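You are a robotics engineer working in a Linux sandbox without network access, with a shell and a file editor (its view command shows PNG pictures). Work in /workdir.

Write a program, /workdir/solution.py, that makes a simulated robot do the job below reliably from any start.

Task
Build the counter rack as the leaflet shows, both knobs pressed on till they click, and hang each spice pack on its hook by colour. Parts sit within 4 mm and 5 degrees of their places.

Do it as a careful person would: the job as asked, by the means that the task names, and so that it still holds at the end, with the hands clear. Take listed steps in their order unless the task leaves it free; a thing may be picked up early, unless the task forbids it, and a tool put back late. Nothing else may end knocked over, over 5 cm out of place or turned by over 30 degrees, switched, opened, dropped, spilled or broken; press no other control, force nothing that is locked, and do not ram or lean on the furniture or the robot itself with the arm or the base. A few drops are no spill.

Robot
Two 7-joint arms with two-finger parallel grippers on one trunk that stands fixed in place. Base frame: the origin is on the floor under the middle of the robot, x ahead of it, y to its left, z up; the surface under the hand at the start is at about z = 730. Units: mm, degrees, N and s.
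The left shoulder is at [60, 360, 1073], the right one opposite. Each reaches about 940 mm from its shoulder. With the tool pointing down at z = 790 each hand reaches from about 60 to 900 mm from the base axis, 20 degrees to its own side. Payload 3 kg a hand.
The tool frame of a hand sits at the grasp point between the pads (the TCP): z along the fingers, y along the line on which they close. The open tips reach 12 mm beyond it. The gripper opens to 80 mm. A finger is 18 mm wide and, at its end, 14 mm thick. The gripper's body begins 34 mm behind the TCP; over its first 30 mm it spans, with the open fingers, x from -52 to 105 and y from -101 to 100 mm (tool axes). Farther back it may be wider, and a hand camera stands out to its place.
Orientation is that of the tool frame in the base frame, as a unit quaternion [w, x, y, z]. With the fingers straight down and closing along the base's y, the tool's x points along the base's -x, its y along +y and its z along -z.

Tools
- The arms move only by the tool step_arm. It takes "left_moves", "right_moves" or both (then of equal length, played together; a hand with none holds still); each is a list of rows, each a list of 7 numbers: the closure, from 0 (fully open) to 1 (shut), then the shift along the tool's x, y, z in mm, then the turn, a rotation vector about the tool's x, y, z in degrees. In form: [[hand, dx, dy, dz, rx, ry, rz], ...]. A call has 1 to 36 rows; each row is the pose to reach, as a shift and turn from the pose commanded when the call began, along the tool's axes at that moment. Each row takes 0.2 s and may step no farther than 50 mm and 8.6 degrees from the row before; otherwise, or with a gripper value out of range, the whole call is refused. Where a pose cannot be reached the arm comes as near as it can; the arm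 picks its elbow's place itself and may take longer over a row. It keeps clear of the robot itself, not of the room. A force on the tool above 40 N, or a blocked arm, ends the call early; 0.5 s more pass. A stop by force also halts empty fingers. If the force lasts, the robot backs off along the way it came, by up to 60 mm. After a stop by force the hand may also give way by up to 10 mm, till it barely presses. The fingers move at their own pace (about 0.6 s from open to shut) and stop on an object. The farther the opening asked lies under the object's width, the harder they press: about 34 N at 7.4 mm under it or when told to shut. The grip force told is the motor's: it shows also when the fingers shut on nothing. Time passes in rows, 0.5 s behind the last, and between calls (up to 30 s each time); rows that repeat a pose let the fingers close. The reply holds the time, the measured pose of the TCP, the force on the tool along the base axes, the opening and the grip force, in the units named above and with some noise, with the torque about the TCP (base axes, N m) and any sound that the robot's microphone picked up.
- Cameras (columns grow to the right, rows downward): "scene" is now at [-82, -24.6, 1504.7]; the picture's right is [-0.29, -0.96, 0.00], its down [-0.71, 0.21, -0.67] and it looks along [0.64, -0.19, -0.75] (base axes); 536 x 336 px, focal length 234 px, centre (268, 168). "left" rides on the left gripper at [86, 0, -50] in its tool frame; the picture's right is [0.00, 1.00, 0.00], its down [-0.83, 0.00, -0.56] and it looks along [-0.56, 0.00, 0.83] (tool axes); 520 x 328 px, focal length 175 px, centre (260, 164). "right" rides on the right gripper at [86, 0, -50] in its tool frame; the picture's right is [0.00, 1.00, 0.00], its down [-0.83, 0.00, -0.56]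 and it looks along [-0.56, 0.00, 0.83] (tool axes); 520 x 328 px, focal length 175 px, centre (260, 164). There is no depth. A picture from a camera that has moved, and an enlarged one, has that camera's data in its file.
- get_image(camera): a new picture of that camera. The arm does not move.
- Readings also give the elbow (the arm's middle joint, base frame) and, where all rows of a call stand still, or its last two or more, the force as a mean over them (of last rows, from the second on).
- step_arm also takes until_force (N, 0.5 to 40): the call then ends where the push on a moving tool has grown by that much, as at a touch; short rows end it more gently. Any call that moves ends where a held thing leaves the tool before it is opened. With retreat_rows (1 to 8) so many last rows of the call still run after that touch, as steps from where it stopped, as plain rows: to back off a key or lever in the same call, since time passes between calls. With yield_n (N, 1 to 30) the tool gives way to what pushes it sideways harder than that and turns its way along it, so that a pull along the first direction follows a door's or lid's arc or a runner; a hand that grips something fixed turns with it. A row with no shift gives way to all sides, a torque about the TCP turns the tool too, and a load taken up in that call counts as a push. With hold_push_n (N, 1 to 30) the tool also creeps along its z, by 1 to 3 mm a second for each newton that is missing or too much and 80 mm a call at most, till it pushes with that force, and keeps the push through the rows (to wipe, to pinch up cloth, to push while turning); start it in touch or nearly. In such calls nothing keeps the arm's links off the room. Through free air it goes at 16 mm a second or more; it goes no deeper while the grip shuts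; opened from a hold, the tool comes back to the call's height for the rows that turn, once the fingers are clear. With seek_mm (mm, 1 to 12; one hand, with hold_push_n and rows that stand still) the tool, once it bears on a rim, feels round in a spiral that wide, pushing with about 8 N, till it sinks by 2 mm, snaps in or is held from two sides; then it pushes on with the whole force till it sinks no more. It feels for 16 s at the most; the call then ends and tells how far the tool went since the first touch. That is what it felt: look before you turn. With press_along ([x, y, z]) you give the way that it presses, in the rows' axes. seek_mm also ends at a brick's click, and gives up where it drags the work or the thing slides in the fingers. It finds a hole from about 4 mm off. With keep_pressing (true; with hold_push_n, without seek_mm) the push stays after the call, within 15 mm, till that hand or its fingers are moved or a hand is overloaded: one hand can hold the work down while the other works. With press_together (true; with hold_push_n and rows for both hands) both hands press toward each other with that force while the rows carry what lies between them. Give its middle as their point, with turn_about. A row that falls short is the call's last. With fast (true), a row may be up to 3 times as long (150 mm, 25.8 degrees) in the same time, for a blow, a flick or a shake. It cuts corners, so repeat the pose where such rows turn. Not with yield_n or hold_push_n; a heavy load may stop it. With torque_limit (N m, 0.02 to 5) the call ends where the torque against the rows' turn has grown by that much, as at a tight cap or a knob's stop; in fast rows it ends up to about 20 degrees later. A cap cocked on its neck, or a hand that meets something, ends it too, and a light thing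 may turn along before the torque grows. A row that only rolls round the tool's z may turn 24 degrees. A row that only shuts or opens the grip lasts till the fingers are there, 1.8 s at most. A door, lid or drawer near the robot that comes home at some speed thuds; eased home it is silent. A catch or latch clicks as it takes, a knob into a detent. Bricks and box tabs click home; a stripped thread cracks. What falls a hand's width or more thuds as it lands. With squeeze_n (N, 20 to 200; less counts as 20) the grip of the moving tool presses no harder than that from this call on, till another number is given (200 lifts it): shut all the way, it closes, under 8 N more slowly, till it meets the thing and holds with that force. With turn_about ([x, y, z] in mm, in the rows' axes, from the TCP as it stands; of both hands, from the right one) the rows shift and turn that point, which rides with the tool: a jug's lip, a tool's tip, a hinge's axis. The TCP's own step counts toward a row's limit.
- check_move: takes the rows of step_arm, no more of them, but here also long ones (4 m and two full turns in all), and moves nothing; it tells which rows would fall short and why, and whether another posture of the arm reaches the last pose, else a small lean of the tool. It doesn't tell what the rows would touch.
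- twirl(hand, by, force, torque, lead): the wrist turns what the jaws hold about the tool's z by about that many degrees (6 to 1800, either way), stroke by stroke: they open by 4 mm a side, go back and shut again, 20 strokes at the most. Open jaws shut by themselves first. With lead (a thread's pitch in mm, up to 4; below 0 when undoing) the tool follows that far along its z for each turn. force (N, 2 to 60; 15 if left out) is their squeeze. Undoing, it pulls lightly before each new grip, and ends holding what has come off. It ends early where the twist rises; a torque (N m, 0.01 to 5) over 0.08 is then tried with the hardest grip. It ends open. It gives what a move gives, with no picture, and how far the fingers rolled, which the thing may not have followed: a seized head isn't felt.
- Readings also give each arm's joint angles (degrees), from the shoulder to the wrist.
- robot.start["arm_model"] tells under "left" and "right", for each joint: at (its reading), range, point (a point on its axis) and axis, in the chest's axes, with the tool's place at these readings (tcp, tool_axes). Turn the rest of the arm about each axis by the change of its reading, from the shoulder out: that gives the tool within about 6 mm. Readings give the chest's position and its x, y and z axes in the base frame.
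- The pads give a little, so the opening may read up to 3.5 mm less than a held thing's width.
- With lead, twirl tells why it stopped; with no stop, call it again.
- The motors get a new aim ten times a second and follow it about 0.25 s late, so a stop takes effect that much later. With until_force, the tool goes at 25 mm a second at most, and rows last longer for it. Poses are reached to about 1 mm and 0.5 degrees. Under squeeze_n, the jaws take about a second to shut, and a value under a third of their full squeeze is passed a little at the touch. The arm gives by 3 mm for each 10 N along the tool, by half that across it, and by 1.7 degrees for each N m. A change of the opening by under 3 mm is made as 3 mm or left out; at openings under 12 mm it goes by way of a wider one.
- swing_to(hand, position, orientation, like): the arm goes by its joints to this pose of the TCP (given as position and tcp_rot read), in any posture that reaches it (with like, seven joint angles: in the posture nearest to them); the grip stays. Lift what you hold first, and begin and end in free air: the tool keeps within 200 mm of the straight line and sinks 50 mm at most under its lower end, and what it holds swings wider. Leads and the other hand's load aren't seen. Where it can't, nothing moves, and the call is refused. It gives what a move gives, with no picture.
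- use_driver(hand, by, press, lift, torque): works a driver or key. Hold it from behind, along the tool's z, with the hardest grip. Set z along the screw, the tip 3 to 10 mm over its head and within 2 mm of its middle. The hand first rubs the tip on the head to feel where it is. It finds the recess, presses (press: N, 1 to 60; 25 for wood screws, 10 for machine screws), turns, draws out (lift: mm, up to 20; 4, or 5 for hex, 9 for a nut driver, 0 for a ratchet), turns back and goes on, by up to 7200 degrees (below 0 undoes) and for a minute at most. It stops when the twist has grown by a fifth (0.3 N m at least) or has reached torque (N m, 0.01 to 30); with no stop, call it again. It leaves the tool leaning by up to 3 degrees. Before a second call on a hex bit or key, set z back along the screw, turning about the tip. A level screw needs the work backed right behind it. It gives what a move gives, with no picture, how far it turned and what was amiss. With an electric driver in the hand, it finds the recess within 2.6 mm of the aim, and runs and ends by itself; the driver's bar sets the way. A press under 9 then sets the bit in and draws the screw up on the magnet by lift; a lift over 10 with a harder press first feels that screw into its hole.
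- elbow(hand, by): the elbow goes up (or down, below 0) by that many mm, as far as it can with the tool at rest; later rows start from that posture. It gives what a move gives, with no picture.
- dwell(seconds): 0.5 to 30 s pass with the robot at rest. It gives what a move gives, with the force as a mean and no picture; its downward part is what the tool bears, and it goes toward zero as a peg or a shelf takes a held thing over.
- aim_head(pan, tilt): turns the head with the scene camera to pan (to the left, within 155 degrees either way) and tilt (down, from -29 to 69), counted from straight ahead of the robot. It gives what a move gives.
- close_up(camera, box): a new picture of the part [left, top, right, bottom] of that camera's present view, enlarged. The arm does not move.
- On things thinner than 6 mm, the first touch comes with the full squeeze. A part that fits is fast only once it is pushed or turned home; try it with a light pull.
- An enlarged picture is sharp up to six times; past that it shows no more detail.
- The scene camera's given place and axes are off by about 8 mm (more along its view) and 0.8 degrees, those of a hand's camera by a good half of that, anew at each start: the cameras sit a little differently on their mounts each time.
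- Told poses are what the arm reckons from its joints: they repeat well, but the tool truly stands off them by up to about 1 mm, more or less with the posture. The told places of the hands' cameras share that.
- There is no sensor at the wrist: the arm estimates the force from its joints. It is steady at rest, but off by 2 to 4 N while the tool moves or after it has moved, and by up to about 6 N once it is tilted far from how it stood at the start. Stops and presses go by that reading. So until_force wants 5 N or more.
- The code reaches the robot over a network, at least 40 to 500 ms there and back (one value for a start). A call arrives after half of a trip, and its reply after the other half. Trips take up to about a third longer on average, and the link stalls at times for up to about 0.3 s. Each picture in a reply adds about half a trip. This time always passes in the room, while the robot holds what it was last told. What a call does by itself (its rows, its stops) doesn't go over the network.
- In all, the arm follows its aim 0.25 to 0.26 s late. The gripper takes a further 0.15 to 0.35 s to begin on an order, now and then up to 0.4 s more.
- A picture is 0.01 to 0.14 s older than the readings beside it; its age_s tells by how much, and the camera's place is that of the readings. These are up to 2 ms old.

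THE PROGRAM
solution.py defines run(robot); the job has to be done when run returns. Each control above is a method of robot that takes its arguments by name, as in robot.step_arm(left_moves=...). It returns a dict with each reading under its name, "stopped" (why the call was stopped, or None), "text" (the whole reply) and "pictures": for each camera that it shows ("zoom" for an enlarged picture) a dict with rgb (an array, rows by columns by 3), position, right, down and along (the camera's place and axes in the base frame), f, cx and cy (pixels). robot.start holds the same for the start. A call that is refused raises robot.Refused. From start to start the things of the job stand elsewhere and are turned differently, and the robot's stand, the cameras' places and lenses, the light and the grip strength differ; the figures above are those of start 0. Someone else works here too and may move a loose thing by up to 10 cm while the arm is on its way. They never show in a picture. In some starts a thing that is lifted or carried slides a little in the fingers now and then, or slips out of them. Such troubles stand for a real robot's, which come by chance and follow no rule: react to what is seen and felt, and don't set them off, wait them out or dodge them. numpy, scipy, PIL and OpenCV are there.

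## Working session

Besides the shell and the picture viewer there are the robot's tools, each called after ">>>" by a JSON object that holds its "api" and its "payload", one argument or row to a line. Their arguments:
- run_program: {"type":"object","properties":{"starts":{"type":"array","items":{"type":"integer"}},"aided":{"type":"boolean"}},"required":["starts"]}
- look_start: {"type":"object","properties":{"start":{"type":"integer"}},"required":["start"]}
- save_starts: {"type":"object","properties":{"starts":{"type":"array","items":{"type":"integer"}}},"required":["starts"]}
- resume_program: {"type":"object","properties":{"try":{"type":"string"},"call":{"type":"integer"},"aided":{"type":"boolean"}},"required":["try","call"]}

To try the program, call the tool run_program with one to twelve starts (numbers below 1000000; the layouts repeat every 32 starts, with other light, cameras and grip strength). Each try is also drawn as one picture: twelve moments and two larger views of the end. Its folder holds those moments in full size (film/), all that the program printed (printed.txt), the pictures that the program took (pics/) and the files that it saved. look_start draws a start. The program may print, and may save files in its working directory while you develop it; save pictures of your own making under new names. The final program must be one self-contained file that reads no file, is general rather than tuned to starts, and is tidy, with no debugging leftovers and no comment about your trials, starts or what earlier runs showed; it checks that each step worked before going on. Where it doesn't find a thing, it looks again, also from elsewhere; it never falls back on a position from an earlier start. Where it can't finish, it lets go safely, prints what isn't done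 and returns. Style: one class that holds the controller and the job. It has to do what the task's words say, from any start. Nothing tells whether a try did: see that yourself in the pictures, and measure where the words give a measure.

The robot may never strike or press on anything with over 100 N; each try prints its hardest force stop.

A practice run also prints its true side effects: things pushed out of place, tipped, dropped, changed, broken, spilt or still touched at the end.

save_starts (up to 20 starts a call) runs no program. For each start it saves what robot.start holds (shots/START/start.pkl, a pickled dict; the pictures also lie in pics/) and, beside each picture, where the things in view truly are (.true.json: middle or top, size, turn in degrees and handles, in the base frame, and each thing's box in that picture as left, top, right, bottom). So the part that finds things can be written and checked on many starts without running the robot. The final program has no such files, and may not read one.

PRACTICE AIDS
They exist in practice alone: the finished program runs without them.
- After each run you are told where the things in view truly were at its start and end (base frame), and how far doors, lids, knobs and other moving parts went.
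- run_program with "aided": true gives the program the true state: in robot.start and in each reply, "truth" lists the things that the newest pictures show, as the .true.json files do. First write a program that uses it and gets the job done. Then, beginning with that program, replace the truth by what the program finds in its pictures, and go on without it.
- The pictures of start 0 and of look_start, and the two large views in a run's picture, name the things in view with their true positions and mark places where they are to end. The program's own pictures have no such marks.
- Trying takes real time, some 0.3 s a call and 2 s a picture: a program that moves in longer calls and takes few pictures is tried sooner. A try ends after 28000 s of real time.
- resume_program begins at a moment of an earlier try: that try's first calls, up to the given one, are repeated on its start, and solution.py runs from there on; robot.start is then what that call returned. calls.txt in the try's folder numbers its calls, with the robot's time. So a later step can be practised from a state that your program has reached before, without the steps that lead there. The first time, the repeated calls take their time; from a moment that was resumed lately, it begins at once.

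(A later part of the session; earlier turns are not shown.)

>>> {"api": "run_program", "payload": {
  "starts": [220,221,222,223,224,225,226,227,228,229,230,231]
}}

```text
start 220: the program ran to its end; ended at 932 s after 484 calls; force stops 0; side effects: none; picture: runs/037_start220/film.png
truly, at the start (base frame, mm): rack post middle [620.0, -15.0, 833.0], turned -90.0 degrees; rack post middle [620.0, -445.0, 833.0], turned -90.0 degrees; hook rail middle [436.0, -195.0, 757.0], turned -87.0 degrees; display hook middle [531.0, -5.0, 756.0], turned -90.0 degrees; pepper pack middle [460.0, -470.0, 802.0], turned -90.0 degrees; turmeric pack middle [550.0, -470.0, 802.0], turned -90.0 degrees; display hook middle [550.0, 184.0, 745.0], turned 144.0 degrees; chilli pack middle [460.0, -558.0, 802.0], turned -90.0 degrees; display hook middle [430.0, 214.0, 741.0], turned -165.0 degrees; cinnamon pack middle [550.0, -558.0, 802.0], turned -90.0 degrees; card sign middle [655.0, -230.0, 767.0], turned -90.0 degrees; rack foot middle [548.0, -230.0, 763.0], turned -90.0 degrees; counter rack work board middle [505.0, -230.0, 753.0], turned -90.0 degrees; counter rack leaflet middle [837.0, -230.0, 863.0], turned -79.0 degrees; kitchen scale tare button middle [664.0, 395.0, 779.0], slid to -0.0 (shut 0.0, open 2.0)
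truly, at the end (base frame, mm): rack post middle [575.0, -90.0, 837.0], turned 145.0 degrees; rack post middle [575.0, -370.0, 837.0], turned 126.0 degrees; hook rail middle [574.0, -229.0, 921.0], turned -90.0 degrees; display hook middle [544.0, -198.0, 918.0], turned -90.0 degrees; pepper pack middle [542.0, -133.0, 871.0], turned -89.0 degrees; display hook middle [544.0, -262.0, 918.0], turned -90.0 degrees; turmeric pack middle [542.0, -198.0, 871.0], turned -87.0 degrees; display hook middle [544.0, -133.0, 918.0], turned -90.0 degrees; chilli pack middle [542.0, -262.0, 871.0], turned -90.0 degrees; display hook middle [544.0, -325.0, 918.0], turned -90.0 degrees; cinnamon pack middle [542.0, -325.0, 871.0], turned -91.0 degrees; card sign middle [581.0, -229.0, 948.0], turned -90.0 degrees; post knob middle [574.0, -90.0, 930.0], turned -93.0 degrees; post knob middle [574.0, -370.0, 930.0], turned 114.0 degrees
truly, parts that move: kitchen scale tare button slides from 0 (shut) to 2 (open) mm: -0 at the start, -0 to -0 on the way, -0 at the end
The rack is built and the packs hang on it.
2715s cpu 335

start 221: the program ran to its end; ended at 829 s after 465 calls; force stops 0; side effects: none; picture: runs/037_start221/film.png
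truly, at the start (base frame, mm): rack post middle [670.0, -65.0, 833.0], turned -90.0 degrees; rack post middle [670.0, -495.0, 833.0], turned -90.0 degrees; hook rail middle [413.0, -325.0, 757.0], turned -77.0 degrees; display hook middle [611.0, -67.0, 757.0], turned 66.0 degrees; pepper pack middle [510.0, -520.0, 802.0], turned -90.0 degrees; display hook middle [457.0, -6.0, 745.0], turned 179.0 degrees; turmeric pack middle [600.0, -520.0, 802.0], turned -90.0 degrees; display hook middle [588.0, 60.0, 745.0], turned -134.0 degrees; chilli pack middle [510.0, -608.0, 802.0], turned -90.0 degrees; display hook middle [440.0, 111.0, 745.0], turned -152.0 degrees; cinnamon pack middle [600.0, -608.0, 802.0], turned -90.0 degrees; card sign middle [705.0, -280.0, 767.0], turned -90.0 degrees; post knob middle [396.0, -135.0, 750.0], turned 17.0 degrees; post knob middle [418.0, -525.0, 750.0], turned -16.0 degrees; counter rack work board middle [555.0, -280.0, 753.0], turned -90.0 degrees; rack foot middle [598.0, -280.0, 763.0], turned -90.0 degrees
truly, at the end (base frame, mm): rack post middle [625.0, -140.0, 837.0], turned -30.0 degrees; rack post middle [625.0, -420.0, 837.0], turned 13.0 degrees; hook rail middle [624.0, -281.0, 921.0], turned -90.0 degrees; display hook middle [594.0, -248.0, 918.0], turned -90.0 degrees; pepper pack middle [592.0, -184.0, 871.0], turned -89.0 degrees; display hook middle [594.0, -313.0, 918.0], turned -90.0 degrees; turmeric pack middle [593.0, -248.0, 871.0], turned -89.0 degrees; display hook middle [594.0, -185.0, 918.0], turned -90.0 degrees; chilli pack middle [592.0, -312.0, 871.0], turned -90.0 degrees; display hook middle [594.0, -377.0, 918.0], turned -90.0 degrees; cinnamon pack middle [592.0, -377.0, 871.0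], turned -90.0 degrees; card sign middle [631.0, -280.0, 948.0], turned -90.0 degrees; post knob middle [624.0, -140.0, 930.0], turned 62.0 degrees; post knob middle [624.0, -420.0, 930.0], turned 71.0 degrees
truly, parts that move: kitchen scale tare button slides from 0 (shut) to 2 (open) mm: -0 at the start, -0 to -0 on the way, -0 at the end
The rack is built and the packs hang on it.
2567s cpu 334

start 222: the program ran to its end; ended at 1210 s after 603 calls; force stops 0; side effects: none; picture: runs/037_start222/film.png
truly, at the start (base frame, mm): rack post middle [570.0, -65.0, 833.0], turned -90.0 degrees; rack post middle [570.0, -495.0, 833.0], turned -90.0 degrees; hook rail middle [360.0, -360.0, 764.0], turned 95.0 degrees; display hook middle [481.0, -55.0, 756.0], turned -90.0 degrees; pepper pack middle [410.0, -520.0, 802.0], turned -90.0 degrees; display hook middle [495.0, 15.0, 753.0], turned 55.0 degrees; turmeric pack middle [500.0, -520.0, 802.0], turned -90.0 degrees; display hook middle [627.0, 1.0, 741.0], turned 72.0 degrees; chilli pack middle [410.0, -608.0, 802.0], turned -90.0 degrees; display hook middle [488.0, 129.0, 745.0], turned 162.0 degrees; cinnamon pack middle [500.0, -608.0, 802.0], turned -90.0 degrees; card sign middle [605.0, -280.0, 767.0], turned -90.0 degrees; rack foot middle [498.0, -280.0, 763.0], turned -90.0 degrees; counter rack work board middle [455.0, -280.0, 753.0], turned -90.0 degrees; counter rack leaflet middle [752.0, -375.0, 863.0], turned -90.0 degrees; kitchen scale tare button middle [614.0, 345.0, 779.0], slid to -0.0 (shut 0.0, open 2.0)
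truly, at the end (base frame, mm): rack post middle [525.0, -140.0, 837.0], turned 36.0 degrees; rack post middle [525.0, -420.0, 837.0], turned 52.0 degrees; hook rail middle [525.0, -279.0, 921.0], turned -90.0 degrees; display hook middle [495.0, -312.0, 918.0], turned -90.0 degrees; pepper pack middle [492.0, -183.0, 871.0], turned -90.0 degrees; display hook middle [495.0, -375.0, 918.0], turned -90.0 degrees; turmeric pack middle [494.0, -247.0, 871.0], turned -90.0 degrees; display hook middle [495.0, -247.0, 918.0], turned -90.0 degrees; chilli pack middle [494.0, -312.0, 871.0], turned -90.0 degrees; display hook middle [495.0, -183.0, 918.0], turned -90.0 degrees; cinnamon pack middle [493.0, -376.0, 871.0], turned -89.0 degrees; card sign middle [532.0, -279.0, 948.0], turned -90.0 degrees; post knob middle [525.0, -140.0, 930.0], turned -23.0 degrees; post knob middle [525.0, -420.0, 930.0], turned 2.0 degrees; label card middle [600.0, 705.0, 761.0], its own corners [[565.0, 736.0, 760.0], [584.0, 661.0, 760.0], [635.0, 673.0, 760.0], [616.0, 749.0, 760.0]], 100% lying open; label card middle [600.0, 805.0, 761.0], its own corners [[583.0, 848.0, 760.0], [566.0, 772.0, 760.0], [617.0, 761.0, 760.0], [634.0, 838.0, 760.0]], 100% lying open
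truly, parts that move: kitchen scale tare button slides from 0 (shut) to 2 (open) mm: -0 at the start, -0 to -0 on the way, -0 at the end
The rack is built and the packs hang on it.
3233s cpu 449 laid knob r; miss post; miss post; right knob: part is no longer where it was seen; laid hook r; hook 2: part slipped out of fingers

start 223: the program ran to its end; ended at 1041 s after 522 calls; force stops 0; side effects: none; picture: runs/037_start223/film.png
truly, at the start (base frame, mm): rack post middle [620.0, -65.0, 833.0], turned -90.0 degrees; rack post middle [620.0, -495.0, 833.0], turned -90.0 degrees; hook rail middle [424.0, -281.0, 763.0], turned -73.0 degrees; display hook middle [531.0, -55.0, 756.0], turned -90.0 degrees; pepper pack middle [460.0, -520.0, 802.0], turned -90.0 degrees; display hook middle [494.0, 17.0, 745.0], turned -105.0 degrees; turmeric pack middle [550.0, -520.0, 802.0], turned -90.0 degrees; display hook middle [590.0, 55.0, 745.0], turned -159.0 degrees; chilli pack middle [460.0, -608.0, 802.0], turned -90.0 degrees; display hook middle [473.0, 125.0, 745.0], turned -106.0 degrees; cinnamon pack middle [550.0, -608.0, 802.0], turned -90.0 degrees; card sign middle [655.0, -280.0, 767.0], turned -90.0 degrees; post knob middle [326.0, -79.0, 750.0], turned 127.0 degrees; post knob middle [334.0, -513.0, 750.0], turned -163.0 degrees; rack foot middle [548.0, -280.0, 763.0], turned -90.0 degrees; counter rack work board middle [505.0, -280.0, 753.0], turned -90.0 degrees
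truly, at the end (base frame, mm): rack post middle [575.0, -140.0, 837.0], turned 23.0 degrees; rack post middle [575.0, -420.0, 837.0], turned 41.0 degrees; hook rail middle [575.0, -280.0, 921.0], turned -90.0 degrees; display hook middle [545.0, -248.0, 918.0], turned -90.0 degrees; pepper pack middle [543.0, -183.0, 871.0], turned -89.0 degrees; display hook middle [545.0, -311.0, 918.0], turned -90.0 degrees; turmeric pack middle [543.0, -247.0, 871.0], turned -90.0 degrees; display hook middle [544.0, -183.0, 918.0], turned -90.0 degrees; chilli pack middle [544.0, -311.0, 871.0], turned -91.0 degrees; display hook middle [545.0, -375.0, 918.0], turned -90.0 degrees; cinnamon pack middle [544.0, -375.0, 871.0], turned -90.0 degrees; card sign middle [581.0, -280.0, 948.0], turned -90.0 degrees; post knob middle [575.0, -140.0, 930.0], turned 150.0 degrees; post knob middle [575.0, -420.0, 930.0], turned -11.0 degrees
truly, parts that move: kitchen scale tare button slides from 0 (shut) to 2 (open) mm: -0 at the start, -0 to -0 on the way, -0 at the end
The rack is built and the packs hang on it.
2965s cpu 394 right knob: part slipped out of fingers

start 224: the program ran to its end; ended at 1113 s after 564 calls; force stops 0; side effects: none; picture: runs/037_start224/film.png
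truly, at the start (base frame, mm): rack post middle [620.0, -65.0, 833.0], turned -90.0 degrees; rack post middle [620.0, -495.0, 833.0], turned -90.0 degrees; hook rail middle [396.0, -280.0, 765.0], turned -90.0 degrees; display hook middle [531.0, -55.0, 756.0], turned -90.0 degrees; pepper pack middle [460.0, -520.0, 802.0], turned -90.0 degrees; display hook middle [445.0, 26.0, 745.0], turned 13.0 degrees; turmeric pack middle [550.0, -520.0, 802.0], turned -90.0 degrees; display hook middle [556.0, 0.0, 753.0], turned -36.0 degrees; chilli pack middle [460.0, -608.0, 802.0], turned -90.0 degrees; display hook middle [506.0, 136.0, 745.0], turned -115.0 degrees; cinnamon pack middle [550.0, -608.0, 802.0], turned -90.0 degrees; card sign middle [655.0, -280.0, 767.0], turned -90.0 degrees; post knob middle [393.0, -25.0, 750.0], turned 77.0 degrees; post knob middle [331.0, -415.0, 750.0], turned -167.0 degrees; counter rack work board middle [505.0, -280.0, 753.0], turned -90.0 degrees; rack foot middle [547.0, -280.0, 763.0], turned -90.0 degrees
truly, at the end (base frame, mm): rack post middle [575.0, -140.0, 837.0], turned 10.0 degrees; rack post middle [575.0, -420.0, 837.0], turned 11.0 degrees; hook rail middle [574.0, -280.0, 921.0], turned -90.0 degrees; display hook middle [544.0, -312.0, 918.0], turned -90.0 degrees; pepper pack middle [543.0, -184.0, 871.0], turned -90.0 degrees; display hook middle [544.0, -376.0, 918.0], turned -90.0 degrees; turmeric pack middle [543.0, -248.0, 871.0], turned -90.0 degrees; display hook middle [544.0, -248.0, 918.0], turned -90.0 degrees; chilli pack middle [543.0, -311.0, 871.0], turned -90.0 degrees; display hook middle [544.0, -184.0, 918.0], turned -90.0 degrees; cinnamon pack middle [545.0, -375.0, 871.0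], turned -91.0 degrees; card sign middle [581.0, -280.0, 948.0], turned -90.0 degrees; post knob middle [574.0, -140.0, 930.0], turned 85.0 degrees; post knob middle [575.0, -420.0, 930.0], turned 0.0 degrees
truly, parts that move: kitchen scale tare button slides from 0 (shut) to 2 (open) mm: -0 at the start, -0 to -0 on the way, -0 at the end
The rack is built and the packs hang on it.
3172s cpu 430 laid knob r; rail: part slipped out of fingers; laid hook r; laid hook r

start 225: the program ran to its end; ended at 1586 s after 645 calls; force stops 0; side effects: none; picture: runs/037_start225/film.png
truly, at the start (base frame, mm): rack post middle [670.0, -65.0, 833.0], turned -90.0 degrees; rack post middle [670.0, -495.0, 833.0], turned -90.0 degrees; hook rail middle [473.0, -260.0, 761.0], turned -95.0 degrees; display hook middle [565.0, -75.0, 745.0], turned -14.0 degrees; pepper pack middle [510.0, -520.0, 802.0], turned -90.0 degrees; display hook middle [497.0, -25.0, 745.0], turned 24.0 degrees; turmeric pack middle [600.0, -520.0, 802.0], turned -90.0 degrees; display hook middle [581.0, 0.0, 756.0], turned -90.0 degrees; chilli pack middle [510.0, -608.0, 802.0], turned -90.0 degrees; display hook middle [434.0, 61.0, 745.0], turned 163.0 degrees; cinnamon pack middle [600.0, -608.0, 802.0], turned -90.0 degrees; card sign middle [705.0, -280.0, 767.0], turned -90.0 degrees; post knob middle [397.0, -173.0, 750.0], turned 152.0 degrees; post knob middle [409.0, -476.0, 750.0], turned -84.0 degrees; rack foot middle [598.0, -280.0, 763.0], turned -90.0 degrees; counter rack work board middle [555.0, -280.0, 753.0], turned -90.0 degrees
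truly, at the end (base frame, mm): rack post middle [625.0, -140.0, 837.0], turned -77.0 degrees; rack post middle [625.0, -420.0, 837.0], turned -56.0 degrees; hook rail middle [625.0, -281.0, 921.0], turned -90.0 degrees; display hook middle [595.0, -313.0, 918.0], turned -90.0 degrees; pepper pack middle [592.0, -185.0, 871.0], turned -90.0 degrees; display hook middle [595.0, -376.0, 918.0], turned -90.0 degrees; turmeric pack middle [591.0, -249.0, 871.0], turned -90.0 degrees; display hook middle [595.0, -249.0, 918.0], turned -90.0 degrees; chilli pack middle [592.0, -314.0, 871.0], turned -90.0 degrees; display hook middle [595.0, -185.0, 918.0], turned -90.0 degrees; cinnamon pack middle [592.0, -377.0, 871.0], turned -90.0 degrees; card sign middle [632.0, -280.0, 948.0], turned -90.0 degrees; post knob middle [625.0, -140.0, 930.0], turned -180.0 degrees; post knob middle [625.0, -420.0, 930.0], turned 5.0 degrees
truly, parts that move: kitchen scale tare button slides from 0 (shut) to 2 (open) mm: -0 at the start, -0 to -0 on the way, -0 at the end
The rack is built and the packs hang on it.
3612s cpu 535 laid hook r; laid hook r; green pack: part slipped out of fingers; sign: sign does not sit right; rake; sign: hand cannot get at part; rake; sign: hand cannot get at part; rake; sign: hand cannot get at part; sign: part is not where it was seen; sign: there is no free way for hand

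start 226: the program ran to its end; ended at 1074 s after 554 calls; force stops 0; side effects: none; picture: runs/037_start226/film.png
truly, at the start (base frame, mm): rack post middle [670.0, -115.0, 833.0], turned -90.0 degrees; rack post middle [670.0, -545.0, 833.0], turned -90.0 degrees; hook rail middle [473.0, -369.0, 760.0], turned -95.0 degrees; display hook middle [581.0, -105.0, 756.0], turned -90.0 degrees; pepper pack middle [510.0, -570.0, 802.0], turned -90.0 degrees; display hook middle [496.0, -50.0, 756.0], turned -90.0 degrees; turmeric pack middle [600.0, -570.0, 802.0], turned -90.0 degrees; display hook middle [555.0, 4.0, 745.0], turned 178.0 degrees; chilli pack middle [510.0, -658.0, 802.0], turned -90.0 degrees; display hook middle [464.0, 50.0, 745.0], turned -155.0 degrees; cinnamon pack middle [600.0, -658.0, 802.0], turned -90.0 degrees; card sign middle [705.0, -330.0, 767.0], turned -90.0 degrees; post knob middle [455.0, -144.0, 750.0], turned -22.0 degrees; post knob middle [385.0, -615.0, 750.0], turned -43.0 degrees; rack foot middle [598.0, -330.0, 763.0], turned -90.0 degrees; counter rack work board middle [555.0, -330.0, 753.0], turned -90.0 degrees
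truly, at the end (base frame, mm): rack post middle [625.0, -190.0, 837.0], turned -26.0 degrees; rack post middle [625.0, -470.0, 837.0], turned 10.0 degrees; hook rail middle [625.0, -330.0, 921.0], turned -90.0 degrees; display hook middle [594.0, -298.0, 918.0], turned -90.0 degrees; pepper pack middle [592.0, -233.0, 871.0], turned -90.0 degrees; display hook middle [594.0, -361.0, 918.0], turned -90.0 degrees; turmeric pack middle [592.0, -298.0, 871.0], turned -90.0 degrees; display hook middle [595.0, -234.0, 918.0], turned -90.0 degrees; chilli pack middle [593.0, -361.0, 871.0], turned -90.0 degrees; display hook middle [594.0, -425.0, 918.0], turned -90.0 degrees; cinnamon pack middle [594.0, -425.0, 871.0], turned -90.0 degrees; card sign middle [632.0, -330.0, 948.0], turned -90.0 degrees; post knob middle [624.0, -190.0, 930.0], turned 10.0 degrees; post knob middle [625.0, -470.0, 930.0], turned 35.0 degrees
truly, parts that move: kitchen scale tare button slides from 0 (shut) to 2 (open) mm: -0 at the start, -0 to -0 on the way, -0 at the end
The rack is built and the packs hang on it.
2878s cpu 373 blue pack: part slipped out of fingers; laid cinnamon r; blue pack: part slipped out of fingers; laid cinnamon r

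start 227: the program ran to its end; ended at 1046 s after 507 calls; force stops 0; side effects: none; picture: runs/037_start227/film.png
truly, at the start (base frame, mm): rack post middle [620.0, -65.0, 833.0], turned -90.0 degrees; rack post middle [620.0, -495.0, 833.0], turned -90.0 degrees; hook rail middle [396.0, -280.0, 765.0], turned -90.0 degrees; display hook middle [522.0, -59.0, 753.0], turned 98.0 degrees; pepper pack middle [460.0, -520.0, 802.0], turned -90.0 degrees; display hook middle [446.0, 0.0, 756.0], turned -90.0 degrees; turmeric pack middle [550.0, -520.0, 802.0], turned -90.0 degrees; display hook middle [555.0, 59.0, 745.0], turned 161.0 degrees; chilli pack middle [460.0, -608.0, 802.0], turned -90.0 degrees; display hook middle [446.0, 55.0, 756.0], turned -90.0 degrees; cinnamon pack middle [550.0, -608.0, 802.0], turned -90.0 degrees; card sign middle [655.0, -280.0, 767.0], turned -90.0 degrees; post knob middle [442.0, -129.0, 750.0], turned 159.0 degrees; post knob middle [423.0, -472.0, 750.0], turned -113.0 degrees; rack foot middle [548.0, -280.0, 763.0], turned -90.0 degrees; counter rack work board middle [505.0, -280.0, 753.0], turned -90.0 degrees
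truly, at the end (base frame, mm): rack post middle [574.0, -140.0, 837.0], turned -33.0 degrees; rack post middle [575.0, -420.0, 837.0], turned -34.0 degrees; hook rail middle [574.0, -280.0, 921.0], turned -90.0 degrees; display hook middle [545.0, -376.0, 918.0], turned -90.0 degrees; pepper pack middle [542.0, -183.0, 871.0], turned -90.0 degrees; display hook middle [544.0, -248.0, 918.0], turned -90.0 degrees; turmeric pack middle [543.0, -248.0, 871.0], turned -89.0 degrees; display hook middle [544.0, -183.0, 918.0], turned -90.0 degrees; chilli pack middle [542.0, -312.0, 871.0], turned -89.0 degrees; display hook middle [544.0, -311.0, 918.0], turned -90.0 degrees; cinnamon pack middle [545.0, -376.0, 871.0], turned -90.0 degrees; card sign middle [581.0, -279.0, 948.0], turned -90.0 degrees; post knob middle [574.0, -140.0, 930.0], turned -90.0 degrees; post knob middle [575.0, -420.0, 930.0], turned -97.0 degrees
truly, parts that move: kitchen scale tare button slides from 0 (shut) to 2 (open) mm: -0 at the start, -0 to -0 on the way, -0 at the end
The rack is built and the packs hang on it.
2855s cpu 378 right knob: there is no free way for hand; laid hook r; short

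start 228: the program ran to its end; ended at 1387 s after 683 calls; force stops 0; side effects: none; picture: runs/037_start228/film.png
truly, at the start (base frame, mm): rack post middle [670.0, -65.0, 833.0], turned -90.0 degrees; rack post middle [670.0, -495.0, 833.0], turned -90.0 degrees; hook rail middle [476.0, -213.0, 761.0], turned -104.0 degrees; display hook middle [581.0, -55.0, 756.0], turned -90.0 degrees; pepper pack middle [510.0, -520.0, 802.0], turned -90.0 degrees; display hook middle [600.0, 37.0, 745.0], turned 102.0 degrees; turmeric pack middle [600.0, -520.0, 802.0], turned -90.0 degrees; display hook middle [581.0, 0.0, 756.0], turned -90.0 degrees; chilli pack middle [510.0, -608.0, 802.0], turned -90.0 degrees; display hook middle [592.0, 133.0, 745.0], turned 106.0 degrees; cinnamon pack middle [600.0, -608.0, 802.0], turned -90.0 degrees; card sign middle [705.0, -280.0, 767.0], turned -90.0 degrees; post knob middle [397.0, -51.0, 750.0], turned -156.0 degrees; post knob middle [440.0, -502.0, 750.0], turned -34.0 degrees; counter rack work board middle [555.0, -280.0, 753.0], turned -90.0 degrees; rack foot middle [598.0, -280.0, 763.0], turned -90.0 degrees
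truly, at the end (base frame, mm): rack post middle [625.0, -140.0, 837.0], turned -12.0 degrees; rack post middle [625.0, -420.0, 837.0], turned -22.0 degrees; hook rail middle [625.0, -279.0, 921.0], turned -90.0 degrees; display hook middle [595.0, -247.0, 918.0], turned -90.0 degrees; pepper pack middle [592.0, -183.0, 871.0], turned -90.0 degrees; display hook middle [595.0, -376.0, 918.0], turned -90.0 degrees; turmeric pack middle [593.0, -247.0, 871.0], turned -90.0 degrees; display hook middle [595.0, -311.0, 918.0], turned -90.0 degrees; chilli pack middle [593.0, -311.0, 871.0], turned -89.0 degrees; display hook middle [594.0, -183.0, 918.0], turned -90.0 degrees; cinnamon pack middle [594.0, -378.0, 871.0], turned -90.0 degrees; card sign middle [632.0, -279.0, 948.0], turned -90.0 degrees; post knob middle [625.0, -420.0, 930.0], turned -148.0 degrees; post knob middle [625.0, -140.0, 930.0], turned 84.0 degrees
truly, parts that move: kitchen scale tare button slides from 0 (shut) to 2 (open) mm: -0 at the start, -0 to -0 on the way, -0 at the end
The rack is built and the packs hang on it.
3720s cpu 650 laid hook r; green pack: part slipped out of fingers; rake; green pack: hand cannot get at part; rake; green pack: hand cannot get at part; laid pepper r; short; blue pack: part slipped out of fingers; laid cinnamon r; blue pack: part slipped out of fingers; laid cinnamon r; blue pack: part slipped out of fingers; laid cinnamon r; laid cinnamon r

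start 229: the program ran to its end; ended at 1030 s after 526 calls; force stops 0; side effects: none; picture: runs/037_start229/film.png
truly, at the start (base frame, mm): rack post middle [670.0, -65.0, 833.0], turned -90.0 degrees; rack post middle [670.0, -495.0, 833.0], turned -90.0 degrees; hook rail middle [433.0, -312.0, 764.0], turned 115.0 degrees; display hook middle [623.0, -37.0, 745.0], turned 81.0 degrees; pepper pack middle [510.0, -520.0, 802.0], turned -90.0 degrees; display hook middle [477.0, -15.0, 748.0], turned -68.0 degrees; turmeric pack middle [600.0, -520.0, 802.0], turned -90.0 degrees; display hook middle [607.0, 67.0, 745.0], turned 32.0 degrees; chilli pack middle [510.0, -608.0, 802.0], turned -90.0 degrees; display hook middle [570.0, 143.0, 745.0], turned 80.0 degrees; cinnamon pack middle [600.0, -608.0, 802.0], turned -90.0 degrees; card sign middle [705.0, -280.0, 767.0], turned -90.0 degrees; post knob middle [417.0, -26.0, 750.0], turned 176.0 degrees; post knob middle [435.0, -485.0, 750.0], turned -90.0 degrees; rack foot middle [597.0, -280.0, 763.0], turned -90.0 degrees; counter rack work board middle [555.0, -280.0, 753.0], turned -90.0 degrees
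truly, at the end (base frame, mm): rack post middle [625.0, -140.0, 837.0], turned -48.0 degrees; rack post middle [625.0, -420.0, 837.0], turned 36.0 degrees; hook rail middle [625.0, -280.0, 921.0], turned -90.0 degrees; display hook middle [595.0, -311.0, 918.0], turned -90.0 degrees; pepper pack middle [594.0, -183.0, 871.0], turned -91.0 degrees; display hook middle [595.0, -375.0, 918.0], turned -90.0 degrees; turmeric pack middle [594.0, -247.0, 871.0], turned -90.0 degrees; display hook middle [595.0, -248.0, 918.0], turned -90.0 degrees; chilli pack middle [594.0, -312.0, 871.0], turned -90.0 degrees; display hook middle [595.0, -183.0, 918.0], turned -90.0 degrees; cinnamon pack middle [593.0, -375.0, 871.0], turned -90.0 degrees; card sign middle [632.0, -279.0, 948.0], turned -90.0 degrees; post knob middle [625.0, -140.0, 930.0], turned -92.0 degrees; post knob middle [625.0, -420.0, 930.0], turned -1.0 degrees
truly, parts that move: kitchen scale tare button slides from 0 (shut) to 2 (open) mm: -0 at the start, -0 to -0 on the way, -0 at the end
The rack is built and the packs hang on it.
2899s cpu 419 laid hook r; laid hook r

start 230: the program ran to its end; ended at 977 s after 506 calls; force stops 0; side effects: none; picture: runs/037_start230/film.png
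truly, at the start (base frame, mm): rack post middle [720.0, -65.0, 833.0], turned -90.0 degrees; rack post middle [720.0, -495.0, 833.0], turned -90.0 degrees; hook rail middle [521.0, -262.0, 761.0], turned 96.0 degrees; display hook middle [631.0, -55.0, 756.0], turned -90.0 degrees; pepper pack middle [560.0, -520.0, 802.0], turned -90.0 degrees; display hook middle [479.0, -3.0, 745.0], turned -56.0 degrees; turmeric pack middle [650.0, -520.0, 802.0], turned -90.0 degrees; display hook middle [593.0, -7.0, 753.0], turned -74.0 degrees; chilli pack middle [560.0, -608.0, 802.0], turned -90.0 degrees; display hook middle [606.0, 67.0, 745.0], turned 25.0 degrees; cinnamon pack middle [650.0, -608.0, 802.0], turned -90.0 degrees; card sign middle [755.0, -280.0, 767.0], turned -90.0 degrees; post knob middle [469.0, -67.0, 750.0], turned -104.0 degrees; post knob middle [456.0, -414.0, 750.0], turned 97.0 degrees; counter rack work board middle [605.0, -280.0, 753.0], turned -90.0 degrees; rack foot middle [647.0, -280.0, 763.0], turned -90.0 degrees
truly, at the end (base frame, mm): rack post middle [675.0, -141.0, 837.0], turned -82.0 degrees; rack post middle [675.0, -421.0, 837.0], turned -79.0 degrees; hook rail middle [674.0, -281.0, 921.0], turned -90.0 degrees; display hook middle [644.0, -250.0, 918.0], turned -90.0 degrees; pepper pack middle [643.0, -185.0, 871.0], turned -90.0 degrees; display hook middle [644.0, -185.0, 918.0], turned -90.0 degrees; turmeric pack middle [643.0, -250.0, 871.0], turned -90.0 degrees; display hook middle [644.0, -314.0, 918.0], turned -90.0 degrees; chilli pack middle [642.0, -314.0, 871.0], turned -91.0 degrees; display hook middle [644.0, -377.0, 918.0], turned -90.0 degrees; cinnamon pack middle [643.0, -376.0, 871.0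], turned -90.0 degrees; card sign middle [682.0, -281.0, 948.0], turned -90.0 degrees; post knob middle [674.0, -141.0, 930.0], turned -60.0 degrees; post knob middle [675.0, -421.0, 930.0], turned 168.0 degrees
truly, parts that move: kitchen scale tare button slides from 0 (shut) to 2 (open) mm: -0 at the start, -0 to -0 on the way, -0 at the end
The rack is built and the packs hang on it.
2651s cpu 329

start 231: the program ran to its end; ended at 1051 s after 550 calls; force stops 0; side effects: none; picture: runs/037_start231/film.png
truly, at the start (base frame, mm): rack post middle [570.0, -65.0, 833.0], turned -90.0 degrees; rack post middle [570.0, -495.0, 833.0], turned -90.0 degrees; hook rail middle [376.0, -287.0, 761.0], turned 85.0 degrees; display hook middle [481.0, -55.0, 756.0], turned -90.0 degrees; pepper pack middle [410.0, -520.0, 802.0], turned -90.0 degrees; display hook middle [396.0, 0.0, 756.0], turned -90.0 degrees; turmeric pack middle [500.0, -520.0, 802.0], turned -90.0 degrees; display hook middle [507.0, 31.0, 745.0], turned 111.0 degrees; chilli pack middle [410.0, -608.0, 802.0], turned -90.0 degrees; display hook middle [432.0, 74.0, 745.0], turned -88.0 degrees; cinnamon pack middle [500.0, -608.0, 802.0], turned -90.0 degrees; card sign middle [605.0, -280.0, 767.0], turned -90.0 degrees; post knob middle [394.0, -47.0, 750.0], turned 36.0 degrees; post knob middle [287.0, -430.0, 750.0], turned -120.0 degrees; rack foot middle [498.0, -280.0, 763.0], turned -90.0 degrees; counter rack work board middle [455.0, -280.0, 753.0], turned -90.0 degrees
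truly, at the end (base frame, mm): rack post middle [525.0, -140.0, 837.0], turned -10.0 degrees; rack post middle [525.0, -420.0, 837.0], turned 34.0 degrees; hook rail middle [524.0, -280.0, 921.0], turned -90.0 degrees; display hook middle [494.0, -248.0, 918.0], turned -90.0 degrees; pepper pack middle [492.0, -184.0, 871.0], turned -90.0 degrees; display hook middle [494.0, -312.0, 918.0], turned -90.0 degrees; turmeric pack middle [493.0, -248.0, 871.0], turned -90.0 degrees; display hook middle [494.0, -376.0, 918.0], turned -90.0 degrees; chilli pack middle [493.0, -312.0, 871.0], turned -90.0 degrees; display hook middle [494.0, -184.0, 918.0], turned -90.0 degrees; cinnamon pack middle [493.0, -377.0, 871.0], turned -90.0 degrees; card sign middle [532.0, -280.0, 948.0], turned -90.0 degrees; post knob middle [524.0, -140.0, 930.0], turned 61.0 degrees; post knob middle [525.0, -420.0, 930.0], turned 4.0 degrees; label card middle [600.0, 705.0, 761.0], its own corners [[565.0, 736.0, 760.0], [584.0, 661.0, 760.0], [635.0, 673.0, 760.0], [616.0, 749.0, 760.0]], 100% lying open
truly, parts that move: kitchen scale tare button slides from 0 (shut) to 2 (open) mm: -0 at the start, -0 to -0 on the way, -0 at the end
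The rack is built and the packs hang on it.
3020s cpu 424 laid knob r; rail: part slipped out of fingers; laid hook r; hook 1: part slipped out of fingers
```

```bash
cd /workdir && cp -r src src_037 && awk '/===== sign/{f=1} f' runs/037_start225/log.txt | tail -n +1 | cut -c1-220 | awk 'NR<10 || /c5[0-9][0-9]|c6[0-9][0-9]/' | head -120; ls runs/037_start225 | grep jpg | tail -50 | tr '\n' ' '
```

```text
3027 c507 ===== sign
3043 c512   search sign 0.74 [ 107.8 -159.5  -0.8][-0.1 0.5 -0.1]
3043 c512 locate d086 sign
3047 c512 plan seat 73 1.8s right w 2 [ 107.5 -244.4   54. ] y90 l[0. 0.] 20 31 -> [ 37.6 -85.  233.1] y90 l[0. 0.] 12 7
3057 c515   measure d087 0.88 [] 2 free [ 1.8 -1.3 -0.1  0.5  0.1 -0. ] base 
3062 c518   grip 1.8 [-0.5, -0.5, 1.0] [-27.  44.  13.  98. -14.  40. -96.]
3076 c521   measure d088 0.89 [89, 89, 89, 81, 81, 89, 89, 81, 80] 2 hand [-1.5 -0.4  1.4  1.2  0.9  0.5] base [-2.6 -0.5  0.9 -0.1 -0.2 -0. ]
3089 c524   measure d089 0.89 [89, 89, 89, 81, 89, 89, 89, 82, 81] 2 hand [-0.1  0.  -0.6  0.2  0.1  0. ] base [-2.6  0.1  1.4 -0.1 -0.1  0. ]
3105 c526     step_arm  stopped in row 5 (right hand): the force on the tool changed by as muc  [1.6, -0.5, 3.3] [ 33.4 -87.2 234.6] y90 l[1. 1.]
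3105 c526   press True 10.0 from [ 2.7  0.2 24. ] to [ 1.3 -0.6 -0.8] [1.6, -0.5, 3.3]
3113 c530   measure d090 0.82 [75, 76, 83, 83, 81, 76] 2 free [-1.  -0.1 -1.8  0.6  0.2  0.8] base [-3.9 -0.1  1.8 -0.  -0.3  0. ]
3113 c530   offset sign 0.82 [-0.6 -0.6 -3.2  0.5  0.3  0.6]
3125 c535     swing [ -23.    9.   32.  115.   -6.   49. -177.] -> [   6.    8.    2.  114.   -0.   50. -181.]
3138 c538   measure d091 0.76 [70, 67, 76, 76, 76, 66] 4 free [-3.   0.9 -0.2 -0.1  1.5 -0.2] base [-4.9 -0.4  1.2 -0.  -0.1 -0.1]
3138 c538   offset sign 1.22 [ 1.3  0.8 -4.6  0.4  1.8  0.4]
3138 c538 TROUBLE RuntimeError('the sign does not sit right')
3145 c540     swing [-11. -34.   3. 154.  21.  46. -52.] -> [ -6. -34.  -1. 154.  17.  46. -49.]
3145 c540 ===== review
3168 c548   measure d092 0.80 [] 4 free [-2.3  0.3  0.7 -0.4  0.4 -5.1] base [-3.4  0.3  1.5  0.2 -0.5  0.1]
3168 c548   offset left knob 0.33 [-0.7 -1.2 -2.2  0.6 -0.7  0.2]
3169 c548   measure d093 0.95 [] 4 free [-2.3 -0.6  0.7 -0.  -1.2 -1.3] base [-2.  -0.7  1.   0.4 -0.4  0.2]
3169 c548   offset right knob 0.22 [ 0.1 -0.2 -1.7  1.9 -0.2  0.2]
3170 c548   measure d094 0.67 [] 4 free [-7.   0.2  0.4 -0.4 -1.2 -3.1] base [-5.1 -0.  -0.  -0.3 -1.8 -0.8]
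3170 c548   offset green pack 0.84 [-1.1 -0.9  0.8 -0.9 -2.  -3.6]
3170 c548   measure d095 0.67 [] 4 free [-5.3 -0.1  0.7 -0.3  0.  -2.3] base [-4.8 -0.3  0.1 -0.1 -2.9 -1.1]
3170 c548   offset yellow pack 0.65 [-1.  -0.2 -0.4 -0.4 -1.3 -3. ]
3171 c548   measure d096 0.64 [] 4 free [-5.9  0.5 -0.   0.4  0.2 -1.8] base [-5.4 -0.6 -0.3  0.1 -3.1 -0.8]
3171 c548   offset red pack 0.22 [-0.5 -0.4 -1.2  0.9 -0.6  0.1]
3172 c548   measure d097 0.65 [] 4 free [-4.6  0.4  0.1 -0.5 -1.1 -1.7] base [-4.9 -0.1 -0.7 -0.6 -3.9 -0.6]
3172 c548   offset blue pack 0.35 [ 1.1 -0.6 -0.7 -0.  -1.7 -0.1]
3172 c548 ===== sign
3186 c552     swing [ -31.   11.   41.  114.   -8.   50. -182.] -> [   7.    9.    1.  114.    1.   50. -189.]
3203 c556   search sign 0.46 [77.8 20.6 77.7][ -1.9 23.5 178.3]
3203 c556 locate d098 sign
3204 c556 plan seat inf 0.1s
3204 c556 plan lay inf 0.1s
3204 c556 plan lay inf 0.1s
3219 c556 rake inf
3219 c556 TROUBLE RuntimeError('the hand cannot get at the part')
3232 c558     swing [ 15.   6.  -8. 113.   1.  68.   1.] -> [  7.   6.   1. 113.   0.  68.   2.]
3232 c558 ===== sign
3250 c563   search sign 0.40 [80.3 27.5 -8.8][-179.7  22.8  -0.1]
3250 c563 locate d099 sign
3256 c563 plan seat inf 6.5s
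3263 c563 plan lay inf 6.2s
3269 c563 plan lay inf 5.9s
3275 c563 rake inf
3275 c563 TROUBLE RuntimeError('the hand cannot get at the part')
3296 c565     swing [  -7.   31.   24.   85.  -12.   59. -188.] -> [  11.   29.    0.   85.    2.   59. -196.]
3296 c565 ===== sign
3315 c572   search sign 0.43 [83.5 37.6 1.2][-179.9  14.4  -0.3]
3315 c572 locate d100 sign
3317 c572 plan seat inf 2.3s
3320 c572 plan lay inf 2.5s
3322 c572 plan lay inf 1.8s
3328 c572 rake inf
3328 c572 TROUBLE RuntimeError('the hand cannot get at the part')
3342 c574     swing [ 54. -38.  19. 154. -10.  64.  97.] -> [ 75. -36.  -1. 153. -22.  67. 108.]
3342 c574 ===== sign
3362 c580   search sign 0.27 [83.5 35.9 5.6][-179.7  11.6  -0.4]
3362 c580 locate d101 sign
3362 c580   lose sign [83.5 37.6 1.2][-179.9  14.4  -0.3]
3362 c580 TROUBLE RuntimeError('the part is not where it was seen')
3368 c582     swing [  11.   21.  -11.   96.   -4.   60. -112.] -> [   3.   21.   -2.   96.   -8.   60. -110.]
3368 c582 ===== sign
3385 c587   search sign 0.34 [-11.7  1. 245.8][-177.4  70.7 -174.7]
3393 c588     travel failed [206.9  76.7 286.3] y-163 l[ 2. -7.] [   0.   38.   16.   72.  -10.   63. -180.] -> [-148.5 -115.7  381.5] y35 l[ 12. -16.] at [206.9  76.7 286.3] y-163 l[ 2. -7.] [   0.   38.   16.   72.  -1
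3393 c588 TROUBLE RuntimeError('there is no free way for the hand')
3396 c590     swing [   0.   38.   16.   71.  -10.   65. -180.] -> [  11.   37.    1.   71.    1.   64. -185.]
3396 c590 ===== sign
3412 c595   search sign 0.32 [ 36.8 -1.9 184.5][-0.4 -1.2 -0.2]
3432 c600   search sign 0.72 [ 33.2 -0.3 179.5][-0.1 -4. -0. ]
3433 c600 locate d102 sign
3433 c600 survey d103 [76.7 37.5 20. ] missing []
3458 c606   search sign 0.68 [ 33.3  0.1 179.7][-0.3 -4.1 0.2]
3458 c606 locate d104 sign
3458 c606 plan seat 26 0.1s right w 2 [ 29.8  -0.  228.6] y89 l[-15.  -4.] 20 11 -> [ 37.6  -0.  228.1] y90 l[-15.   0.] 12 14
3471 c609   measure d105 0.91 [] 2 free [ 0.7 -0.4 -0.1  0.  -0.8  0.4] base 
3477 c612   grip 2.1 [2.5, 0.2, 0.3] [ 20.  11.  -9. 121. -19.  48. -65.]
3491 c615   measure d106 0.93 [93, 93, 64, 74, 92, 92, 92, 82, 69] 2 hand [ 0.  -0.8  1.2  1.3 -0.4  0.7] base [-4.2 -0.7  1.1 -0.1 -0.1  0. ]
3507 c618   measure d107 0.93 [93, 93, 68, 69, 93, 93, 93, 93, 66] 2 hand [ 0.3 -0.  -0.7 -0.  -0.   0. ] base [-4.3 -0.5  1.1 -0.1  0.  -0. ]
3533 c624   press True 10.0 from [ 2.9 -0.1 23.7] to [ 1.3  0.4 -1.4] [3.5, -0.6, 9.3]
3545 c628   measure d108 0.88 [88, 88, 87, 87, 80, 72] 2 free [-1.5 -0.   0.2 -0.   0.3 -0.2] base [-4.7 -0.1  0.8 -0.1 -0.2  0.1]
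3545 c628   offset sign 0.59 [-2.1  0.  -0.9  0.  -0.1 -0.1]
3545 c628 ===== straighten
3577 c634 ===== review
3583 c636     swing [-18. -29. -34. 143. -18.  63.  15.] -> [-55. -24.  -0. 144.  -0.  60.   0.]
3598 c643   measure d109 0.78 [] 4 free [-0.1  0.6 -0.  -0.5 -0.3 -1. ] base [-0.6  0.5  1.1  0.1 -0.3  0.1]
3598 c643   offset left knob 0.32 [-0.4 -0.7 -2.4  0.1 -0.4  0.3]
3598 c643   measure d110 0.94 [] 4 free [ 0.8 -0.2  0.8  0.7  0.3 -1.2] base [ 0.1  0.   1.   0.1 -0.2  0.2]
3598 c643   offset right knob 0.23 [ 0.3  0.7 -1.7  0.4  0.4  0.4]
3599 c643   measure d111 0.67 [] 4 free [-3.9 -0.1 -1.3  0.  -0.   1.3] base [-1.9  0.2 -0.2 -0.2 -1.1 -1. ]
3599 c643   offset green pack 0.35 [-1.3 -1.  -0.8 -0.4 -0.8  0.8]
3599 c643   measure d112 0.69 [] 4 free [-3.1  0.   0.1 -0.1 -0.1  1.7] base [-1.7  0.2  0.1 -0.1 -0.9 -1.7]
3599 c643   offset yellow pack 0.38 [-2.  -0.2 -1.1 -0.1 -1.4  1. ]
3600 c643   measure d113 0.70 [] 4 free [-3.8  0.1  0.4 -0.5 -0.9 -1.7] base [-2.3 -0.3 -0.2  0.2 -2.6 -0.3]
3600 c643   offset red pack 0.38 [-1.5 -1.  -0.7 -0.  -1.6  0.2]
3600 c643   measure d114 0.79 [] 4 free [-3.5  1.3  0.  -0.  -0.  -1.7] base [-2.2  0.2 -0.3 -0.3 -2.8 -0.2]
3600 c643   offset blue pack 0.17 [-0.5 -0.  -1.2  0.5 -0.7 -0.1]
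3603 c643   measure d115 0.88 [61, 88, 88, 88, 87, 67] 4 free [-0.6  0.6  0.9 -0.1 -1.5  0.1] base [-1.4  0.1  1.3 -0.1 -0.1  0.2]
3603 c643   offset sign 0.47 [-1.3  0.5 -1.3 -0.  -1.6 -0. ]
d066_locate.jpg d067_measure.jpg d068_measure.jpg d069_measure.jpg d070_measure.jpg d071_locate.jpg d072_measure.jpg d073_measure.jpg d074_measure.jpg d075_measure.jpg d076_locate.jpg d077_measure.jpg d078_measure.jpg d079_measure.jpg d080_measure.jpg d081_locate.jpg d082_measure.jpg d083_measure.jpg d084_measure.jpg d085_measure.jpg d086_locate.jpg d087_measure.jpg d088_measure.jpg d089_measure.jpg d090_measure.jpg d091_measure.jpg d092_measure.jpg d093_measure.jpg d094_measure.jpg d095_measure.jpg d096_measure.jpg d097_measure.jpg d098_locate.jpg d099_locate.jpg d100_locate.jpg d101_locate.jpg d102_locate.jpg d103_survey.jpg d104_locate.jpg d105_measure.jpg d106_measure.jpg d107_measure.jpg d108_measure.jpg d109_measure.jpg d110_measure.jpg d111_measure.jpg d112_measure.jpg d113_measure.jpg d114_measure.jpg d115_measure.jpg 
```

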